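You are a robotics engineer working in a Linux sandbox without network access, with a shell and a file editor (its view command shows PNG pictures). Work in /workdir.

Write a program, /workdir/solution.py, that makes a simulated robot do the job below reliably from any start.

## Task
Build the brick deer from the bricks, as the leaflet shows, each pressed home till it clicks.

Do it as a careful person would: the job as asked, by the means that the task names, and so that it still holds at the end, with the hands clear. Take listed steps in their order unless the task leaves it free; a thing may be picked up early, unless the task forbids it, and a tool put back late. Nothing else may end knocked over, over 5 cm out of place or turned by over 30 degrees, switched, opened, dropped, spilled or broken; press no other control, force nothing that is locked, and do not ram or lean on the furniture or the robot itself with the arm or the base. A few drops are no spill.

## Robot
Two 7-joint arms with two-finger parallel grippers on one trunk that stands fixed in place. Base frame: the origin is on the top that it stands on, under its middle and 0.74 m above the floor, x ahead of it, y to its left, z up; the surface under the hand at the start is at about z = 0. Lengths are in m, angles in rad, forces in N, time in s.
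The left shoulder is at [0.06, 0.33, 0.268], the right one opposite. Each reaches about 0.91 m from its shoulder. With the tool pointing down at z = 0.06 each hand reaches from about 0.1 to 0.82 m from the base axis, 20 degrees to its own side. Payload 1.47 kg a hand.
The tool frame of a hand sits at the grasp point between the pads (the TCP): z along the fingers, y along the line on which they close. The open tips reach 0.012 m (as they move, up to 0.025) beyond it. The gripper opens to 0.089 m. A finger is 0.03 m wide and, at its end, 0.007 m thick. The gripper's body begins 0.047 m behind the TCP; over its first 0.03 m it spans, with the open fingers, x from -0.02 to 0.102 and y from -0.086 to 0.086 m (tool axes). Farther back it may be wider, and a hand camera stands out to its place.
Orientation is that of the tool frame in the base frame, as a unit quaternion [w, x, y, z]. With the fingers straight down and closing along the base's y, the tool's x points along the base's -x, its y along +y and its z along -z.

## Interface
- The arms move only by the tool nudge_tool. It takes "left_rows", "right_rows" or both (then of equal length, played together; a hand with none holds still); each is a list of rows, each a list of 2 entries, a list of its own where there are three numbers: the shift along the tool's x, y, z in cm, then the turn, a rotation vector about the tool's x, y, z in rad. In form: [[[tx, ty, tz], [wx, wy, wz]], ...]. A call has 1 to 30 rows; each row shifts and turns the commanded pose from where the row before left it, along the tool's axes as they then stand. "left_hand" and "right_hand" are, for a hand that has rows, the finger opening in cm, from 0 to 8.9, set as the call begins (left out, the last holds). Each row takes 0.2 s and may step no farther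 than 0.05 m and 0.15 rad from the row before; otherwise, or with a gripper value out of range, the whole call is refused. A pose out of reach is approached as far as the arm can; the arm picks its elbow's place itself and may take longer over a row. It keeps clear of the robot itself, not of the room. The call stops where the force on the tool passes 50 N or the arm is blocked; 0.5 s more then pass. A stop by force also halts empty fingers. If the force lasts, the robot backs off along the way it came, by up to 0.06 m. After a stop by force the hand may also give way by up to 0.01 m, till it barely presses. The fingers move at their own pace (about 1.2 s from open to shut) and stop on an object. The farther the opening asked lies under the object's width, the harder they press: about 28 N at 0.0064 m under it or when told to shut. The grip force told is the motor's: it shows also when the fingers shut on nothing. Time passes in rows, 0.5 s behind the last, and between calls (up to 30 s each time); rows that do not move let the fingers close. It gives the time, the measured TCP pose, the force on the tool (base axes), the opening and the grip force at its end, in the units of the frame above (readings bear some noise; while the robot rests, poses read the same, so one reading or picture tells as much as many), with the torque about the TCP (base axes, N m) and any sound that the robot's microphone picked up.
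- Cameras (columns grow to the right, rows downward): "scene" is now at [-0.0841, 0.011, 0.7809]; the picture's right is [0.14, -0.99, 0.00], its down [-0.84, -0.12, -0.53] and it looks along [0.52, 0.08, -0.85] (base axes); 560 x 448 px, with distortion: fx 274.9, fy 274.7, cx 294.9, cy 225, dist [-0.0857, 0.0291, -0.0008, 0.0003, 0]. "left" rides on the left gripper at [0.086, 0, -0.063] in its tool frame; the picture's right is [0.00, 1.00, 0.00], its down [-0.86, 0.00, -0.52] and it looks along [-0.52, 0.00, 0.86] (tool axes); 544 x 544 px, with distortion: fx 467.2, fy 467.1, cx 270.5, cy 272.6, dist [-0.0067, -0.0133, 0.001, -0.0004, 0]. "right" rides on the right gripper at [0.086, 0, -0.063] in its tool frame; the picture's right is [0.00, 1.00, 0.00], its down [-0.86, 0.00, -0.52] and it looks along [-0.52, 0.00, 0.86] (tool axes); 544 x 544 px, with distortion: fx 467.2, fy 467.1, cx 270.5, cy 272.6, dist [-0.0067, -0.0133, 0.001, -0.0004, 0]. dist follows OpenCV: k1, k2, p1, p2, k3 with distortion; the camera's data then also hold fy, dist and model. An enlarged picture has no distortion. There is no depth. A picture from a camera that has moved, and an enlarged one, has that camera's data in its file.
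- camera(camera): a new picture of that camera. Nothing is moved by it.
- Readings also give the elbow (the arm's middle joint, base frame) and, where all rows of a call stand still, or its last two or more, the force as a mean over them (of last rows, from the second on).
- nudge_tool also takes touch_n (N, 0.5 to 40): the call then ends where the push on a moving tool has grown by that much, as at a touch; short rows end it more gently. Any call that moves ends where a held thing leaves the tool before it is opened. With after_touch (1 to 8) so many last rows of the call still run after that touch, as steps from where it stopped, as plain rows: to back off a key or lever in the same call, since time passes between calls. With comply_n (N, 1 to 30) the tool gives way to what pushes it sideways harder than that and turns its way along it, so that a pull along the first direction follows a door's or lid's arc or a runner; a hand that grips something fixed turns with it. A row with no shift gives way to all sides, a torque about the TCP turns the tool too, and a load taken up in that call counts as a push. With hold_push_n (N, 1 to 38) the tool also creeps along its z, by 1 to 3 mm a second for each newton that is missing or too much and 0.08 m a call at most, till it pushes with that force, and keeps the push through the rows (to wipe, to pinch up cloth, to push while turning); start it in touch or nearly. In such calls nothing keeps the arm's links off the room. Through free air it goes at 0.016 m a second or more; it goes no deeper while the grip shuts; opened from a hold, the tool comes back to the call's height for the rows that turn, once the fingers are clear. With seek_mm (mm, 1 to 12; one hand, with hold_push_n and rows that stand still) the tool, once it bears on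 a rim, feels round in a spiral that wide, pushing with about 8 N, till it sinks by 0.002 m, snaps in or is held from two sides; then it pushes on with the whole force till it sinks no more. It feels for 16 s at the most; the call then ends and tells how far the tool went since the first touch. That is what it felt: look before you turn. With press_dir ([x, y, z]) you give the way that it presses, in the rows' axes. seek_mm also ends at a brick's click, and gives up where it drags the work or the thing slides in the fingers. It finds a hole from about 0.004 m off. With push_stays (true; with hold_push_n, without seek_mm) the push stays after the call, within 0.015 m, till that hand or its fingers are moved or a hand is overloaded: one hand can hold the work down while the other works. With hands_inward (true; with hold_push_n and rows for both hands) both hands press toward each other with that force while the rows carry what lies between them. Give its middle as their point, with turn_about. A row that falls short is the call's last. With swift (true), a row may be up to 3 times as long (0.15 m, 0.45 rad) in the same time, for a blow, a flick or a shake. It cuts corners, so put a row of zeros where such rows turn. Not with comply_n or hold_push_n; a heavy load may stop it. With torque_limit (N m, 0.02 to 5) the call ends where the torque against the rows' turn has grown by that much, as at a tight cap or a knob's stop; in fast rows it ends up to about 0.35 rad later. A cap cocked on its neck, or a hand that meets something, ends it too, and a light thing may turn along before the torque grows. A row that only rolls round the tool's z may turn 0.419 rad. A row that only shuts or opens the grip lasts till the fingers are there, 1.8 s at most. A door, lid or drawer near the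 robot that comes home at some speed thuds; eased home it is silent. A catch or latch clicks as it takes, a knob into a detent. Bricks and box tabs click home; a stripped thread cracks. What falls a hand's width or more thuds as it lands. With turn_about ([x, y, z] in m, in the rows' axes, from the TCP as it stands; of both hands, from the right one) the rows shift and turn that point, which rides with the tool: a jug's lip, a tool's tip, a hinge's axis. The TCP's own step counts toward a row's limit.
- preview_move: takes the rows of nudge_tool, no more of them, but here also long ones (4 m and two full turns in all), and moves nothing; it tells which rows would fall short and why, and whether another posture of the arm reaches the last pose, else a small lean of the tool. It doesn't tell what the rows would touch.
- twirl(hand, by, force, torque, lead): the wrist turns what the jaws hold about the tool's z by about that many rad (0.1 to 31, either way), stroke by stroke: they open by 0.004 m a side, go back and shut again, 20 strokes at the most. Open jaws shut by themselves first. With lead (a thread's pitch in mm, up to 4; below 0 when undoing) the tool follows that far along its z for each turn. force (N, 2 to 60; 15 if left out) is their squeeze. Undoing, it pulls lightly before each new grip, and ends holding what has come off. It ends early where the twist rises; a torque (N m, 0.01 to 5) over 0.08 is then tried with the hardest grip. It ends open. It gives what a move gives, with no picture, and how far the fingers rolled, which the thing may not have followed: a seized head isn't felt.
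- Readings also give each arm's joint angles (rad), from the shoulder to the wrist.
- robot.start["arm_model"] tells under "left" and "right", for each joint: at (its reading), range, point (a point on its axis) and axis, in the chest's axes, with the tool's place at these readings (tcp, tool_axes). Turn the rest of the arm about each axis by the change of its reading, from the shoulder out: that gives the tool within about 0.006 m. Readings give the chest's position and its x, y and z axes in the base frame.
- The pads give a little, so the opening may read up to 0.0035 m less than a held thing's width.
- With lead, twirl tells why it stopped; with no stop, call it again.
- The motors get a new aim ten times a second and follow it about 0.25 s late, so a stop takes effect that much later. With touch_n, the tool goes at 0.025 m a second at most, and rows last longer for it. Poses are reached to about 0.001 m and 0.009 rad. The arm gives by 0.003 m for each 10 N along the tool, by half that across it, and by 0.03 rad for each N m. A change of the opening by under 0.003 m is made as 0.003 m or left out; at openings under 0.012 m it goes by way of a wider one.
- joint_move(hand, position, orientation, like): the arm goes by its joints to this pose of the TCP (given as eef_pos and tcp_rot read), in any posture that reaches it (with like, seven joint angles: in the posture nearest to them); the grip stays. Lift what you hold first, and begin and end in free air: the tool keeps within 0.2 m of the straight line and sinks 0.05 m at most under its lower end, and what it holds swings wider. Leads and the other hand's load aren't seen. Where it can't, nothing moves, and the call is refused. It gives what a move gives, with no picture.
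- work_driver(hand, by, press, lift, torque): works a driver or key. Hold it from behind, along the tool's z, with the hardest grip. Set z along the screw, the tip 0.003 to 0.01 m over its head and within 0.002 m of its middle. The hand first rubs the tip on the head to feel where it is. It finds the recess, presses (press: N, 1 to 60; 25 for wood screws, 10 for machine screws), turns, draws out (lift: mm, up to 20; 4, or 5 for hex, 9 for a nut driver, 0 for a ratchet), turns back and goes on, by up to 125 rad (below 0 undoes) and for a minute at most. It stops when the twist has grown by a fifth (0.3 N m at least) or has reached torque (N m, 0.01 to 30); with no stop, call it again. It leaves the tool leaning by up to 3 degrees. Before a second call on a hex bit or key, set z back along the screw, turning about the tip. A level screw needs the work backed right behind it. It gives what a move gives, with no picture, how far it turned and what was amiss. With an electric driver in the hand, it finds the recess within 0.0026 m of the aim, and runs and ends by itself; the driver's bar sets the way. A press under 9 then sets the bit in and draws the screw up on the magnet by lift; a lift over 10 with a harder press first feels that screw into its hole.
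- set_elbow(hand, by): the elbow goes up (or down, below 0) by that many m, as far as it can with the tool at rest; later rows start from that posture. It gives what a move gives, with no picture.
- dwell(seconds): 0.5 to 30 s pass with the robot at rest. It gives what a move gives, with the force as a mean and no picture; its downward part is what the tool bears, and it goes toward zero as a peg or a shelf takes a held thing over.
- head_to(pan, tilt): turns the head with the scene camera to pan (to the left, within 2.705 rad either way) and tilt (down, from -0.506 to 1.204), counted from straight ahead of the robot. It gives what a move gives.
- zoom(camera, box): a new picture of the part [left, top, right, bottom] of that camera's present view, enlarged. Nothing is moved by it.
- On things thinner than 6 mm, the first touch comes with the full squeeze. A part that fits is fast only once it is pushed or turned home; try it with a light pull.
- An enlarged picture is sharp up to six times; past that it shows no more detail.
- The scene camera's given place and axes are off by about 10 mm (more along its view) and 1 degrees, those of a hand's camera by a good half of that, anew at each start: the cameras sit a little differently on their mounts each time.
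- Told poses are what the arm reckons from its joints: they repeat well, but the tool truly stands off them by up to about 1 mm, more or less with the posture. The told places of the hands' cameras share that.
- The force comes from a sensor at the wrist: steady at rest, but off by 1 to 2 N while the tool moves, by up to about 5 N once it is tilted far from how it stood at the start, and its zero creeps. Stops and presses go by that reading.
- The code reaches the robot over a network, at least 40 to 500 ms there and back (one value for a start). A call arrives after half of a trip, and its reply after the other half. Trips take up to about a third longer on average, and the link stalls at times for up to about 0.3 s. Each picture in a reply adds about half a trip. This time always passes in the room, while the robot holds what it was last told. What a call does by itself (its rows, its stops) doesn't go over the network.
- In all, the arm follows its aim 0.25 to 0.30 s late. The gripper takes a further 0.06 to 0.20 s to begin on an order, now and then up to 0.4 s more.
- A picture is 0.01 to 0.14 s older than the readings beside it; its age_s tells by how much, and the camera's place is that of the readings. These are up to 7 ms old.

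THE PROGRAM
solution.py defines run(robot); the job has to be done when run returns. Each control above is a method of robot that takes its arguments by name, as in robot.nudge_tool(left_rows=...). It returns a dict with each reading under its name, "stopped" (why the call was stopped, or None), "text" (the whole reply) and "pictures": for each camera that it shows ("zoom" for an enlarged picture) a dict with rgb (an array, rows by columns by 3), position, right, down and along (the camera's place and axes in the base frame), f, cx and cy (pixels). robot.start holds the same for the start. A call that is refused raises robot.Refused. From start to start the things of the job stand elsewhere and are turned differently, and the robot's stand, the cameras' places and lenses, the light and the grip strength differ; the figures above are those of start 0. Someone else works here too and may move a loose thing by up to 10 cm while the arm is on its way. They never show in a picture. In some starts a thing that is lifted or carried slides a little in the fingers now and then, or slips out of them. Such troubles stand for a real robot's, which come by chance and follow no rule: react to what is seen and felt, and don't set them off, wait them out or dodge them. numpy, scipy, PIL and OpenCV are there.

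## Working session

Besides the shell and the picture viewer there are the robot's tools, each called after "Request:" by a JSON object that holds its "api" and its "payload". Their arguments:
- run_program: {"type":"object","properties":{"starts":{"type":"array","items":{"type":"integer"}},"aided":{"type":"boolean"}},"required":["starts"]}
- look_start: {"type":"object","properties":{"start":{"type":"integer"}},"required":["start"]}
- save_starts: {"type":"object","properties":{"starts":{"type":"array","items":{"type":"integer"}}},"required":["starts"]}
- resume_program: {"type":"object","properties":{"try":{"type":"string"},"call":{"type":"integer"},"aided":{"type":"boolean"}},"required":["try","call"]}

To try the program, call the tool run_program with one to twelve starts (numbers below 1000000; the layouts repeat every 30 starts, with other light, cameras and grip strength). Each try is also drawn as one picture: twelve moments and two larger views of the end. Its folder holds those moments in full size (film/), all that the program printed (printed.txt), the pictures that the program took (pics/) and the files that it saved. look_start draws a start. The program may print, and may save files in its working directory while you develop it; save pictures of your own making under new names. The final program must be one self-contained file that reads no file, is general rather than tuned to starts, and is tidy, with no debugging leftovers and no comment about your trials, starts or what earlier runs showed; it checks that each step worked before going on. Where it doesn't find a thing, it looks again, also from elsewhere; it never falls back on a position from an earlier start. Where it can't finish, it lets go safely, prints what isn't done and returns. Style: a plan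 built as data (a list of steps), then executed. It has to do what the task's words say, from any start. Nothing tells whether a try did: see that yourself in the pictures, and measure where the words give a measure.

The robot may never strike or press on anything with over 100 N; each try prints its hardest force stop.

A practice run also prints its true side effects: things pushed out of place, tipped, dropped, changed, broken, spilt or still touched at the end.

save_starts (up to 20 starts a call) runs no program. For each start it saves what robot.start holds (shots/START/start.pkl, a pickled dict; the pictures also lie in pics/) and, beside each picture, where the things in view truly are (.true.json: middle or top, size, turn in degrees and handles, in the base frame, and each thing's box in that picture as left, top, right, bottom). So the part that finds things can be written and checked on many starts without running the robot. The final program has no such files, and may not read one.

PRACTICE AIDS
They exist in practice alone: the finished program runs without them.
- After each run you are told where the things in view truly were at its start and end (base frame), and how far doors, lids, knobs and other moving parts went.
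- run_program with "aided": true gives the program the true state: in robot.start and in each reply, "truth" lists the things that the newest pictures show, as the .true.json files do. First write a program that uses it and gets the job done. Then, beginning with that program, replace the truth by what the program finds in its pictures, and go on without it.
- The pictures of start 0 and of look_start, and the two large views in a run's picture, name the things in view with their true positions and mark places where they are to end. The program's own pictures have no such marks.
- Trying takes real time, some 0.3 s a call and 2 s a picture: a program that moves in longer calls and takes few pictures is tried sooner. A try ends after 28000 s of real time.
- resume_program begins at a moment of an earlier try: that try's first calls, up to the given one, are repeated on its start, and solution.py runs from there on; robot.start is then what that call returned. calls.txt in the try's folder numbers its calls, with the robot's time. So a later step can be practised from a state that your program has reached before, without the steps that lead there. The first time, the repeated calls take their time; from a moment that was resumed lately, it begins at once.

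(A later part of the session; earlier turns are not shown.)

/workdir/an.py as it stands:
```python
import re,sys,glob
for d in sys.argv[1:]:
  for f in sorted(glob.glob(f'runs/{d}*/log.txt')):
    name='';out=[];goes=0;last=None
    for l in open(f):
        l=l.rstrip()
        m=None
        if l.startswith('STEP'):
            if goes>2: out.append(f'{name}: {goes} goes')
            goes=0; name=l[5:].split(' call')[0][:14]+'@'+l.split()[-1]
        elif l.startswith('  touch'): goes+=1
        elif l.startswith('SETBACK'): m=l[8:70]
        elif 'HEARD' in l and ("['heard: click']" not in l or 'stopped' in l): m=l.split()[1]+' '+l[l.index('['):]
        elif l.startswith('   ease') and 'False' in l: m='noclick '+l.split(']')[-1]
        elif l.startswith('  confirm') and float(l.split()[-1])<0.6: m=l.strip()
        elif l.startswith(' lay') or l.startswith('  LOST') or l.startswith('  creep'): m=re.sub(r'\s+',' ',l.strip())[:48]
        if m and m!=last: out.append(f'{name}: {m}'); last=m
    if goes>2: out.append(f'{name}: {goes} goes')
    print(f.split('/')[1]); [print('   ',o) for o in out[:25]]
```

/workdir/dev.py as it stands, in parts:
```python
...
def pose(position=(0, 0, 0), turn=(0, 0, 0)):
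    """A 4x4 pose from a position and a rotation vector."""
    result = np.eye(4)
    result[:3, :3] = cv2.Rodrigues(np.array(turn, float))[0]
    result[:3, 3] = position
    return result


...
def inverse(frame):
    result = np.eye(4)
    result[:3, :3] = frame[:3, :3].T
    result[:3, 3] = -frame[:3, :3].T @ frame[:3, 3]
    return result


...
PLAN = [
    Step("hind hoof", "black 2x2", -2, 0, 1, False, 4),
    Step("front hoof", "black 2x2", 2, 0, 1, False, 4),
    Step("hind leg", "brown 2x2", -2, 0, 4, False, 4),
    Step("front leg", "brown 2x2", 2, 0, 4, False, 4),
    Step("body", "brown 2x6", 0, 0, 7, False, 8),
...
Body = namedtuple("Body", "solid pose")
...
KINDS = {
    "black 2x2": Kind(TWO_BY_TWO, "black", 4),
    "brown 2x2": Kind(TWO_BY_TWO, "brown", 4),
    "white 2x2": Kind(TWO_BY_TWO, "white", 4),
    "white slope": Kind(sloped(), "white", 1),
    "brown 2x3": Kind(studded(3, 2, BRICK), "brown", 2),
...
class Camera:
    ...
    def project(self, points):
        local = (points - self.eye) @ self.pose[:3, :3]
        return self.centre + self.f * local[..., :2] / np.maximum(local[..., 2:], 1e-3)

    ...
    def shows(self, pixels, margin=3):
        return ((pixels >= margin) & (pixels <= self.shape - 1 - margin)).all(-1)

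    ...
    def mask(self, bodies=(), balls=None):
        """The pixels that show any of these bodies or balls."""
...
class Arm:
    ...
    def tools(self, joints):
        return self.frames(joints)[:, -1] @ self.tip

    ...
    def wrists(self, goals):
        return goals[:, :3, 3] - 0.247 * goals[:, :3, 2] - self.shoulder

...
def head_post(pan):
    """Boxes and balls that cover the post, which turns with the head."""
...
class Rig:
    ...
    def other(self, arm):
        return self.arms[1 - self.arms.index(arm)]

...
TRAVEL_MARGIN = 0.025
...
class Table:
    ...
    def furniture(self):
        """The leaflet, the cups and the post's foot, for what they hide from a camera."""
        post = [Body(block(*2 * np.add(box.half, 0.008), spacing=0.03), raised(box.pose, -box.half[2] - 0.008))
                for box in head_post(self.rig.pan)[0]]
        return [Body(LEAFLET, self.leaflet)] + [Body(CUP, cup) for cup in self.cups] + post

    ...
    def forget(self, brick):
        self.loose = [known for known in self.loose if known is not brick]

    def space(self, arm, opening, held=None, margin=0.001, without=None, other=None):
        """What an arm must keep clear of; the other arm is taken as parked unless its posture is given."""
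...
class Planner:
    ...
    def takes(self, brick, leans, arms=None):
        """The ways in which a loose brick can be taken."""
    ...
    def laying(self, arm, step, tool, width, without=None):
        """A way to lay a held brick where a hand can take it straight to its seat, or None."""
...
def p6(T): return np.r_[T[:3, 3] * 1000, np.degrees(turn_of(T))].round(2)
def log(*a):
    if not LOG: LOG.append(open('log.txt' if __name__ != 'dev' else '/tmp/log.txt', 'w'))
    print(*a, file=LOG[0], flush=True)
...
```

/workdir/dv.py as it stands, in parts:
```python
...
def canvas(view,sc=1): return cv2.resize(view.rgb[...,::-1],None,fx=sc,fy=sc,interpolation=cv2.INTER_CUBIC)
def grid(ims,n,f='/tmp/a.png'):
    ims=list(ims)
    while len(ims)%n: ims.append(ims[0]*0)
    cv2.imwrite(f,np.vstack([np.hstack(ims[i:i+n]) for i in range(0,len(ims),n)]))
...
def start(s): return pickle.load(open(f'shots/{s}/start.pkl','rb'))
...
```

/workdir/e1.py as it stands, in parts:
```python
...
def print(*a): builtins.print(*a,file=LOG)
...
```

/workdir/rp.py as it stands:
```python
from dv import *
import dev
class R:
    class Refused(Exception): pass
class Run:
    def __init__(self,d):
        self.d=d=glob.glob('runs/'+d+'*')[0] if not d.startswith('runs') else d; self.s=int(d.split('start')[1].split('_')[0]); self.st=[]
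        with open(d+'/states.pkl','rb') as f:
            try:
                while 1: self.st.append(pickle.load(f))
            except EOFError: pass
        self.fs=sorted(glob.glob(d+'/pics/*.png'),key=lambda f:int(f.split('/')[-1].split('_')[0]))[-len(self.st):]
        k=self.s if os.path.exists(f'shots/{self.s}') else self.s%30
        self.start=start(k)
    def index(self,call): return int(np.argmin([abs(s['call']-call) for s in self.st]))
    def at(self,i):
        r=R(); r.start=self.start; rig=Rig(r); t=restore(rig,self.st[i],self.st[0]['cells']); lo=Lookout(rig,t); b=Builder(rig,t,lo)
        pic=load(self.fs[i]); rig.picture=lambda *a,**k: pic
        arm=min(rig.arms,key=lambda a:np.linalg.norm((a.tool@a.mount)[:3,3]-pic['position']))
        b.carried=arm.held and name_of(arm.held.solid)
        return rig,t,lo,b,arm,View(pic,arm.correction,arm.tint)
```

```bash
cd /workdir && cat > st.py <<'E'
import re,sys,glob,collections,numpy as np
D=collections.defaultdict(list)
for d in sys.argv[1:]:
  for f in sorted(glob.glob(f'runs/{d}*/log.txt')):
    rec={}
    for l in open(f):
        n=[float(x) for x in re.findall(r'-?\d+\.\d*',l)]
        if l.startswith('STEP'): name=l[5:].split(' call')[0].replace('right ','').replace('left ','').replace('hind ','').replace('front ',''); rec={}
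        elif l.startswith('  settle'): rec.setdefault('settle',n[0])
        elif l.startswith('  touch'): rec['touch']=n[:3]; rec['n']=rec.get('n',0)+1
        elif l.startswith('   press'): rec['end']=n[3:5]; rec['F']=max(rec.get('F',0),n[2])
        elif l.startswith('   ease'): rec['h']=n[-1]
        elif l.startswith('  BIAS'): D[name].append([rec['settle'],*rec['touch'],rec['touch'][1]+rec['end'][0],rec['touch'][2]+rec['end'][1],rec['h'],*n[:3],rec['n'],rec['F']])
np.set_printoptions(precision=2,suppress=True,linewidth=200,floatmode='fixed')
print('settle touchz tx ty endx endy easeh bias(3) goes F')
for k,v in D.items():
    v=np.array(v); print(k.ljust(14),len(v),' '.join(f'{m:5.2f}±{s:.2f}' for m,s in zip(v.mean(0),v.std(0))))
E
python3 st.py 023; grep -n "HEARD" runs/023_start25/log.txt | sed -n '5,30p' | awk '{printf "%s:%s%s ", $3,$7,$8}'
```

```text
settle touchz tx ty endx endy easeh bias(3) goes F
hoof           14 -0.37±0.18  3.52±0.32  0.09±0.32 -0.12±0.28 -0.87±0.72  0.14±0.65  0.01±0.35 -0.58±0.26  0.03±0.11  0.39±0.23  2.29±0.80 13.75±4.43
leg            14  0.08±0.20  3.53±0.38  0.14±0.44  0.02±0.45 -0.43±0.98  0.23±0.86 -0.14±0.20  0.19±0.17 -0.07±0.13 -0.22±0.15  2.00±0.00 11.80±2.83
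body           7 -0.03±0.34  3.56±0.15 -0.16±0.27  0.05±0.19 -0.18±0.54 -0.10±0.86 -0.14±0.18  0.08±0.20 -0.07±0.21 -0.26±0.30  2.14±0.35 19.91±1.58
tail           7 -0.09±0.23  3.28±0.13  0.15±0.36 -0.02±0.17 -0.51±0.84  0.65±0.43 -0.12±0.25 -0.23±0.16 -0.00±0.09  0.14±0.16  2.00±0.00 11.74±4.78
chest          6 -0.25±0.07  3.27±0.16  0.09±0.19  0.10±0.24 -0.47±0.72  0.54±0.83 -0.07±0.27 -0.01±0.56  0.04±0.12  0.21±0.13  2.17±0.37 13.33±4.84
neck           6 -0.63±0.71  3.35±0.19  0.03±0.54 -0.08±0.31  0.09±0.96  0.05±0.88  0.33±1.08 -0.59±0.55  0.01±0.06  0.21±1.62  2.17±0.37 12.27±4.27
head           6 -0.48±0.47  3.35±0.08 -0.10±0.24  0.32±0.13 -0.11±0.58  0.08±0.85 -0.13±0.23 -0.30±0.28 -0.04±0.21  0.50±0.36  2.00±0.00 13.02±4.09
brow           6  0.05±0.34  3.47±0.20  0.48±0.43  0.07±0.35  0.23±0.77 -0.11±0.40  0.05±0.24  0.01±0.20 -0.01±0.11 -0.14±0.29  2.00±0.00 13.20±2.02
antler's stem  12 -0.06±0.28  3.12±0.41  0.12±0.33  0.09±0.32 -0.12±1.04  0.56±0.77 -0.08±0.18 -0.15±0.31  0.09±0.18  0.18±0.31  2.08±0.28  6.29±2.14
antler's top   11  0.55±0.60  3.27±0.38  0.14±0.20  0.00±0.33  0.05±0.81  0.57±1.04 -0.22±0.19  0.15±0.25  0.06±0.20 -0.12±0.29  2.18±0.39  5.79±1.39
233:click'] 296:click'] 298:pop'] 322:click'] 337:click'] 377:click'] 418:click'] 459:click'] 502:click'] 540:click'] 600:click'] 637:click'] 674:click'] 
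```

```bash
cd /workdir && awk '/call 45/,/call 68/' runs/023_start8/log.txt | cut -c1-130 | head -40; sed -n '56,70p' runs/023_start8/calls.txt | tr '\n' ';'; python3 - <<'E'
from rp import *
r=Run('runs/023_start8')
i=len(r.st)-1
rig,t,lo,b,arm,v=r.at(i)
print(r.st[i]['call'],[(a.name,a.joints,p6(a.tool)) for a in rig.arms], p6(t.leaflet), p6(t.wall))
E
```

```text
STEP hind hoof call 45
  travel left 1 0.03 [0.05 0.05]
  travel right 1 0.05 [0.05 0.05]
  survey right 2 2 known 11 green 0.0
  travel right 2 0.04 [0.0242 0.0239]
  survey right 2 2 known 12 green 0.0
 take black 2x2 left [157.07 410.18  -0.01  -0.    -0.    30.47] 1.0 0.032 1.42
  travel right 2 0.02 [0.05 0.05]
  travel left 1 0.0 [0.0367 0.0364]
  survey left 1 1 known 12 green 0.0
  moved by [ 0.02 -0.03  0.  ] from survey [-0.54  0.93 -0.18]
  gripped 0.0316 [-0.4  -0.26  0.31 -0.45 -0.14 -0.17] [-3.3 -0.7  1.2]
 lay [ 416.87 -109.14    0.     -0.     -0.    135.  ]
SETBACK joint_move was refused: it found no way there; nothing moved
STEP hind hoof call 68
56 103.5 s joint_move;57 105.9 s joint_move;58 108.5 s joint_move;59 111.0 s joint_move;60 111.1 s camera;61 114.8 s nudge_tool;62 114.9 s zoom;63 117.1 s nudge_tool;64 119.0 s nudge_tool;65 120.2 s nudge_tool;66 121.3 s nudge_tool;67 124.0 s joint_move;68 125.4 s joint_move;62 [('left', array([ 0.721,  0.675, -1.211,  2.555,  0.414,  1.468,  2.595]), array([ 167.4 ,  416.8 ,   51.9 ,   31.96, -119.39,   17.74])), ('right', array([-0.023, -0.422,  0.291,  1.286,  0.133,  2.192, -0.187]), array([ 274.3 , -203.2 ,  590.3 ,  173.35,   45.94,    5.74]))] [628.1   45.68   0.     0.     0.    10.54] [746.89  40.82   0.     0.     0.    -0.01]
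```

View /workdir/runs/023_start8/film.png

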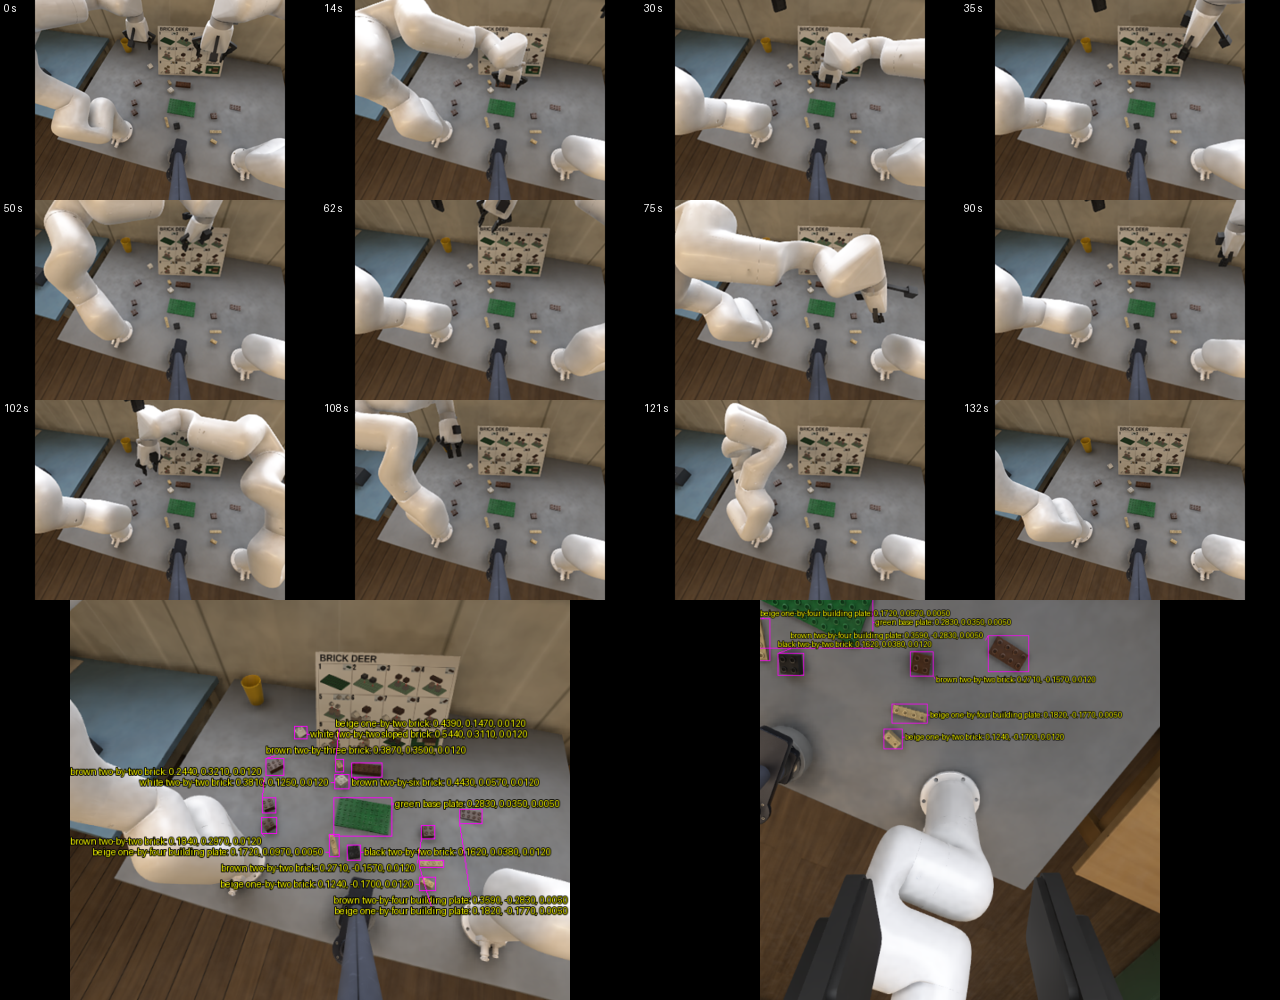

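```bash
cd /workdir && awk '/call 26/,/call 45/' runs/023_start8/log.txt | cut -c1-130 | head -30; python3 - <<'E'
from rp import *
r=Run('runs/023_start8')
i=len(r.st)-1
rig,t,lo,b,arm,v=r.at(i)
brick=[k for k in t.loose if k.kind=='black 2x2' and k.pose[1,3]>.3][0]
tk=[k for k in b.planner.takes(brick,(1.0,),[arm])][0]
arm.joints=tk.approach.joints; arm.tool=arm.tools(arm.joints[None])[0]; arm.held=Body(KINDS[brick.kind].solid,inverse(tk.grip.tool)); arm.opening=.0316; t.forget(brick)
way=b.planner.laying(arm,PLAN[0],tk.grip.tool,.0316); print(p6(way.goal@arm.held.pose))
sp=t.space(arm,arm.opening,arm.held,TRAVEL_MARGIN,other=rig.other(arm).joints)
route=sp.route(arm.joints,way.joints)
j=arm.joints; print(j,p6(arm.tool))
for p in route:
    n=int(np.abs(p-j)[:6].max()/1.0)+1
    for q in np.linspace(j,p,n+1)[1:]:
        T=arm.tools(np.linspace(j,q,11)); P=T[:,:3,3]; dev=np.linalg.norm(P-np.linspace(P[0],P[-1],11),axis=1).max()
        print(q,p6(T[-1]),'dev',dev.round(3),'sink',(min(P[0,2],P[-1,2])-P[:,2].min()).round(3),'wrist',np.linalg.norm(arm.wrists(T[-1:])).round(3)); j=q
    print()
print(np.array(r.start['arm_model']['left']['range']).T)
E
awk '/call 693/,/call 715/' runs/023_start10/log.txt | tail -4
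```

```text
STEP hind hoof call 26
  travel left 1 0.11 [0.05 0.05]
  survey left 5 6 known 5 green 0.0
  travel left 1 0.03 [0.05 0.05]
  survey left 6 3 known 10 green 0.0
 take black 2x2 right [187.08 467.58  -0.02   0.    -0.    35.46] 0.75 0.032 0.86
  travel left 1 0.0 [0.05 0.05]
  travel right 1 0.03 [0.05 0.05]
  gone black 2x2 [187.08 467.58  -0.02   0.    -0.    35.46]
  survey right 0 1 known 9 green 0.0
SETBACK the black 2x2 is not where it was
STEP hind hoof call 36
  travel right 1 0.01 [0.05 0.05]
  travel left 1 0.02 [0.05 0.05]
  survey left 5 2 known 12 green 0.0
 take black 2x2 left [ 352.23 -265.64   -0.01   -0.     -0.      0.5 ] 0.0 0.032 0.0
  travel left 1 0.01 [0.05 0.05]
  gone black 2x2 [ 352.23 -265.64   -0.01   -0.     -0.      0.5 ]
  survey left 1 0 known 11 green 0.0
SETBACK the black 2x2 is not where it was
STEP hind hoof call 45
[ 416.87 -109.14    0.      0.      0.    135.  ]
[ 0.6495  0.6783 -1.227   2.3779  0.3529  1.6066  2.6176] [ 210.5   442.5    83.72   32.31 -119.32   17.65]
[ 0.7509  0.1484 -1.0735  2.0785  0.1305  1.1268  2.4606] [ 487.01  456.71  178.36  -25.03 -171.14    4.17] dev 0.038 sink 0.001 wrist 0.502
[ 0.8524 -0.3814 -0.92    1.7791 -0.0918  0.6469  2.3037] [623.62 445.65 556.66  42.68 117.73  15.39] dev 0.052 sink 0.0 wrist 0.577

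[ 0.9244  0.0661 -0.4525  2.2172  0.0665 -0.1906  1.1512] [625.97  47.24 338.99 118.84  45.7   51.24] dev 0.057 sink 0.0 wrist 0.46
[ 0.9964  0.5137  0.015   2.6553  0.2248 -1.0282 -0.0013] [372.28 -64.55  83.83 131.03 -54.28  71.57] dev 0.047 sink 0.0 wrist 0.302

[[-3.0543 -2.0246 -3.0543 -0.0524 -3.0543 -1.6581 -3.0543]
 [ 3.0543  2.0595  3.0543  3.1591  3.0543  3.1067  3.0543]]
  travel right 1 0.04 [0.0305 0.0305]
  survey right 1 1 known 9 green 0.0
SETBACK joint_move was refused: it found no way there; nothing moved
STEP chest call 715
```

```bash
cd /workdir
python3 - <<'E'
from dv import *
rows=[]
for s in range(0,60,3):
    st=start(s); rows.append((st['head pan, tilt'][0],st['head pan, tilt'][1],*st['pictures']['scene']['position']))
print(np.array(sorted(rows))[::2].round(3))
E
python3 - <<'E'
from rp import *
r=Run('runs/023_start10'); c=[]
for i,s in enumerate(r.st):
    if s['call']>290 and 'zoom' not in r.fs[i]:
        rig,t,lo,b,arm,v=r.at(i); p=np.array([.087,.021,.01]); uv=v.project(p)
        if v.shows(uv,80): c.append((np.linalg.norm(v.eye-p),i))
ims=[]
for d,i in sorted(c)[:12:2]:
    rig,t,lo,b,arm,v=r.at(i); im=canvas(v); m=v.mask(t.furniture(),head_post(rig.pan)[1]).astype(np.uint8)
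    cv2.drawContours(im,cv2.findContours(m,cv2.RETR_LIST,cv2.CHAIN_APPROX_NONE)[0],-1,(0,255,255),1); ims.append(im)
grid(ims,3); print(rig.pan)
E
```

```text
[[-0.394  1.169 -0.101 -0.025  0.77 ]
 [-0.164  1.14  -0.094 -0.011  0.772]
 [-0.044  1.093 -0.09  -0.003  0.775]
 [-0.005  1.033 -0.085 -0.     0.78 ]
 [ 0.054  1.005 -0.083  0.004  0.782]
 [ 0.105  1.1   -0.09   0.007  0.775]
 [ 0.143  1.014 -0.084  0.011  0.781]
 [ 0.194  1.178 -0.098  0.012  0.77 ]
 [ 0.293  1.093 -0.092  0.02   0.775]
 [ 0.34   1.075 -0.092  0.024  0.776]]
0.18
```

View /tmp/a.png

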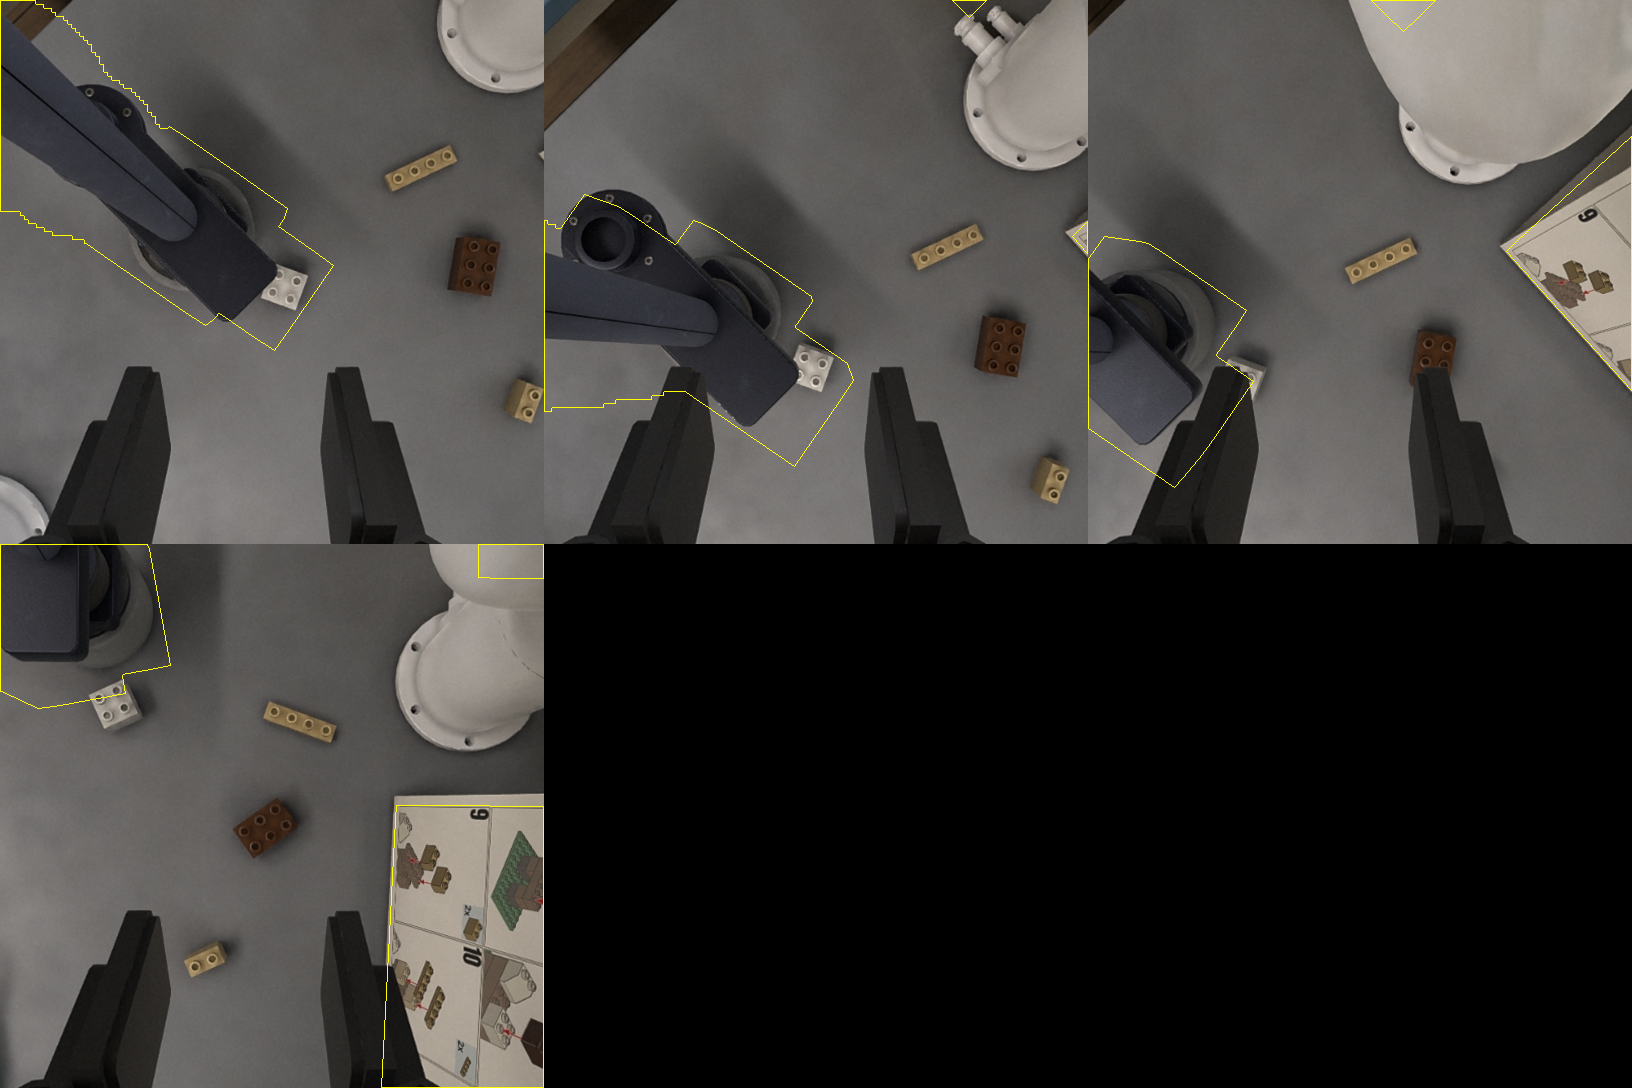

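```bash
cd /workdir && wc -l src/*.py && cat build.sh
```

```text
   76 src/10_base.py
   34 src/15_plan.py
  126 src/20_solids.py
  210 src/30_vision.py
  295 src/40_arms.py
   91 src/45_rig.py
  129 src/50_room.py
  106 src/55_bricks.py
   79 src/60_table.py
  290 src/65_lookout.py
  144 src/70_moves.py
  407 src/80_builder.py
 1987 total
#!/bin/bash
# [FINAL=1] build.sh [extra files appended for experiments]
cd /workdir; python3 - "$@" <<'P'
import glob,sys,os
text='\n\n'.join(open(f).read().rstrip('\n')+'\n' for f in sorted(glob.glob('src/*.py')))
if os.environ.get('FINAL'):
    text=''.join(l for l in text.splitlines(True) if not l.rstrip().endswith('#dev'))
else:
    text+='\n\n'+open('devlog.py').read()
open('dev.py','w').write(text)
for f in sys.argv[1:]: text+='\n\n'+open(f).read()
open('solution.py','w').write(text)
P
```

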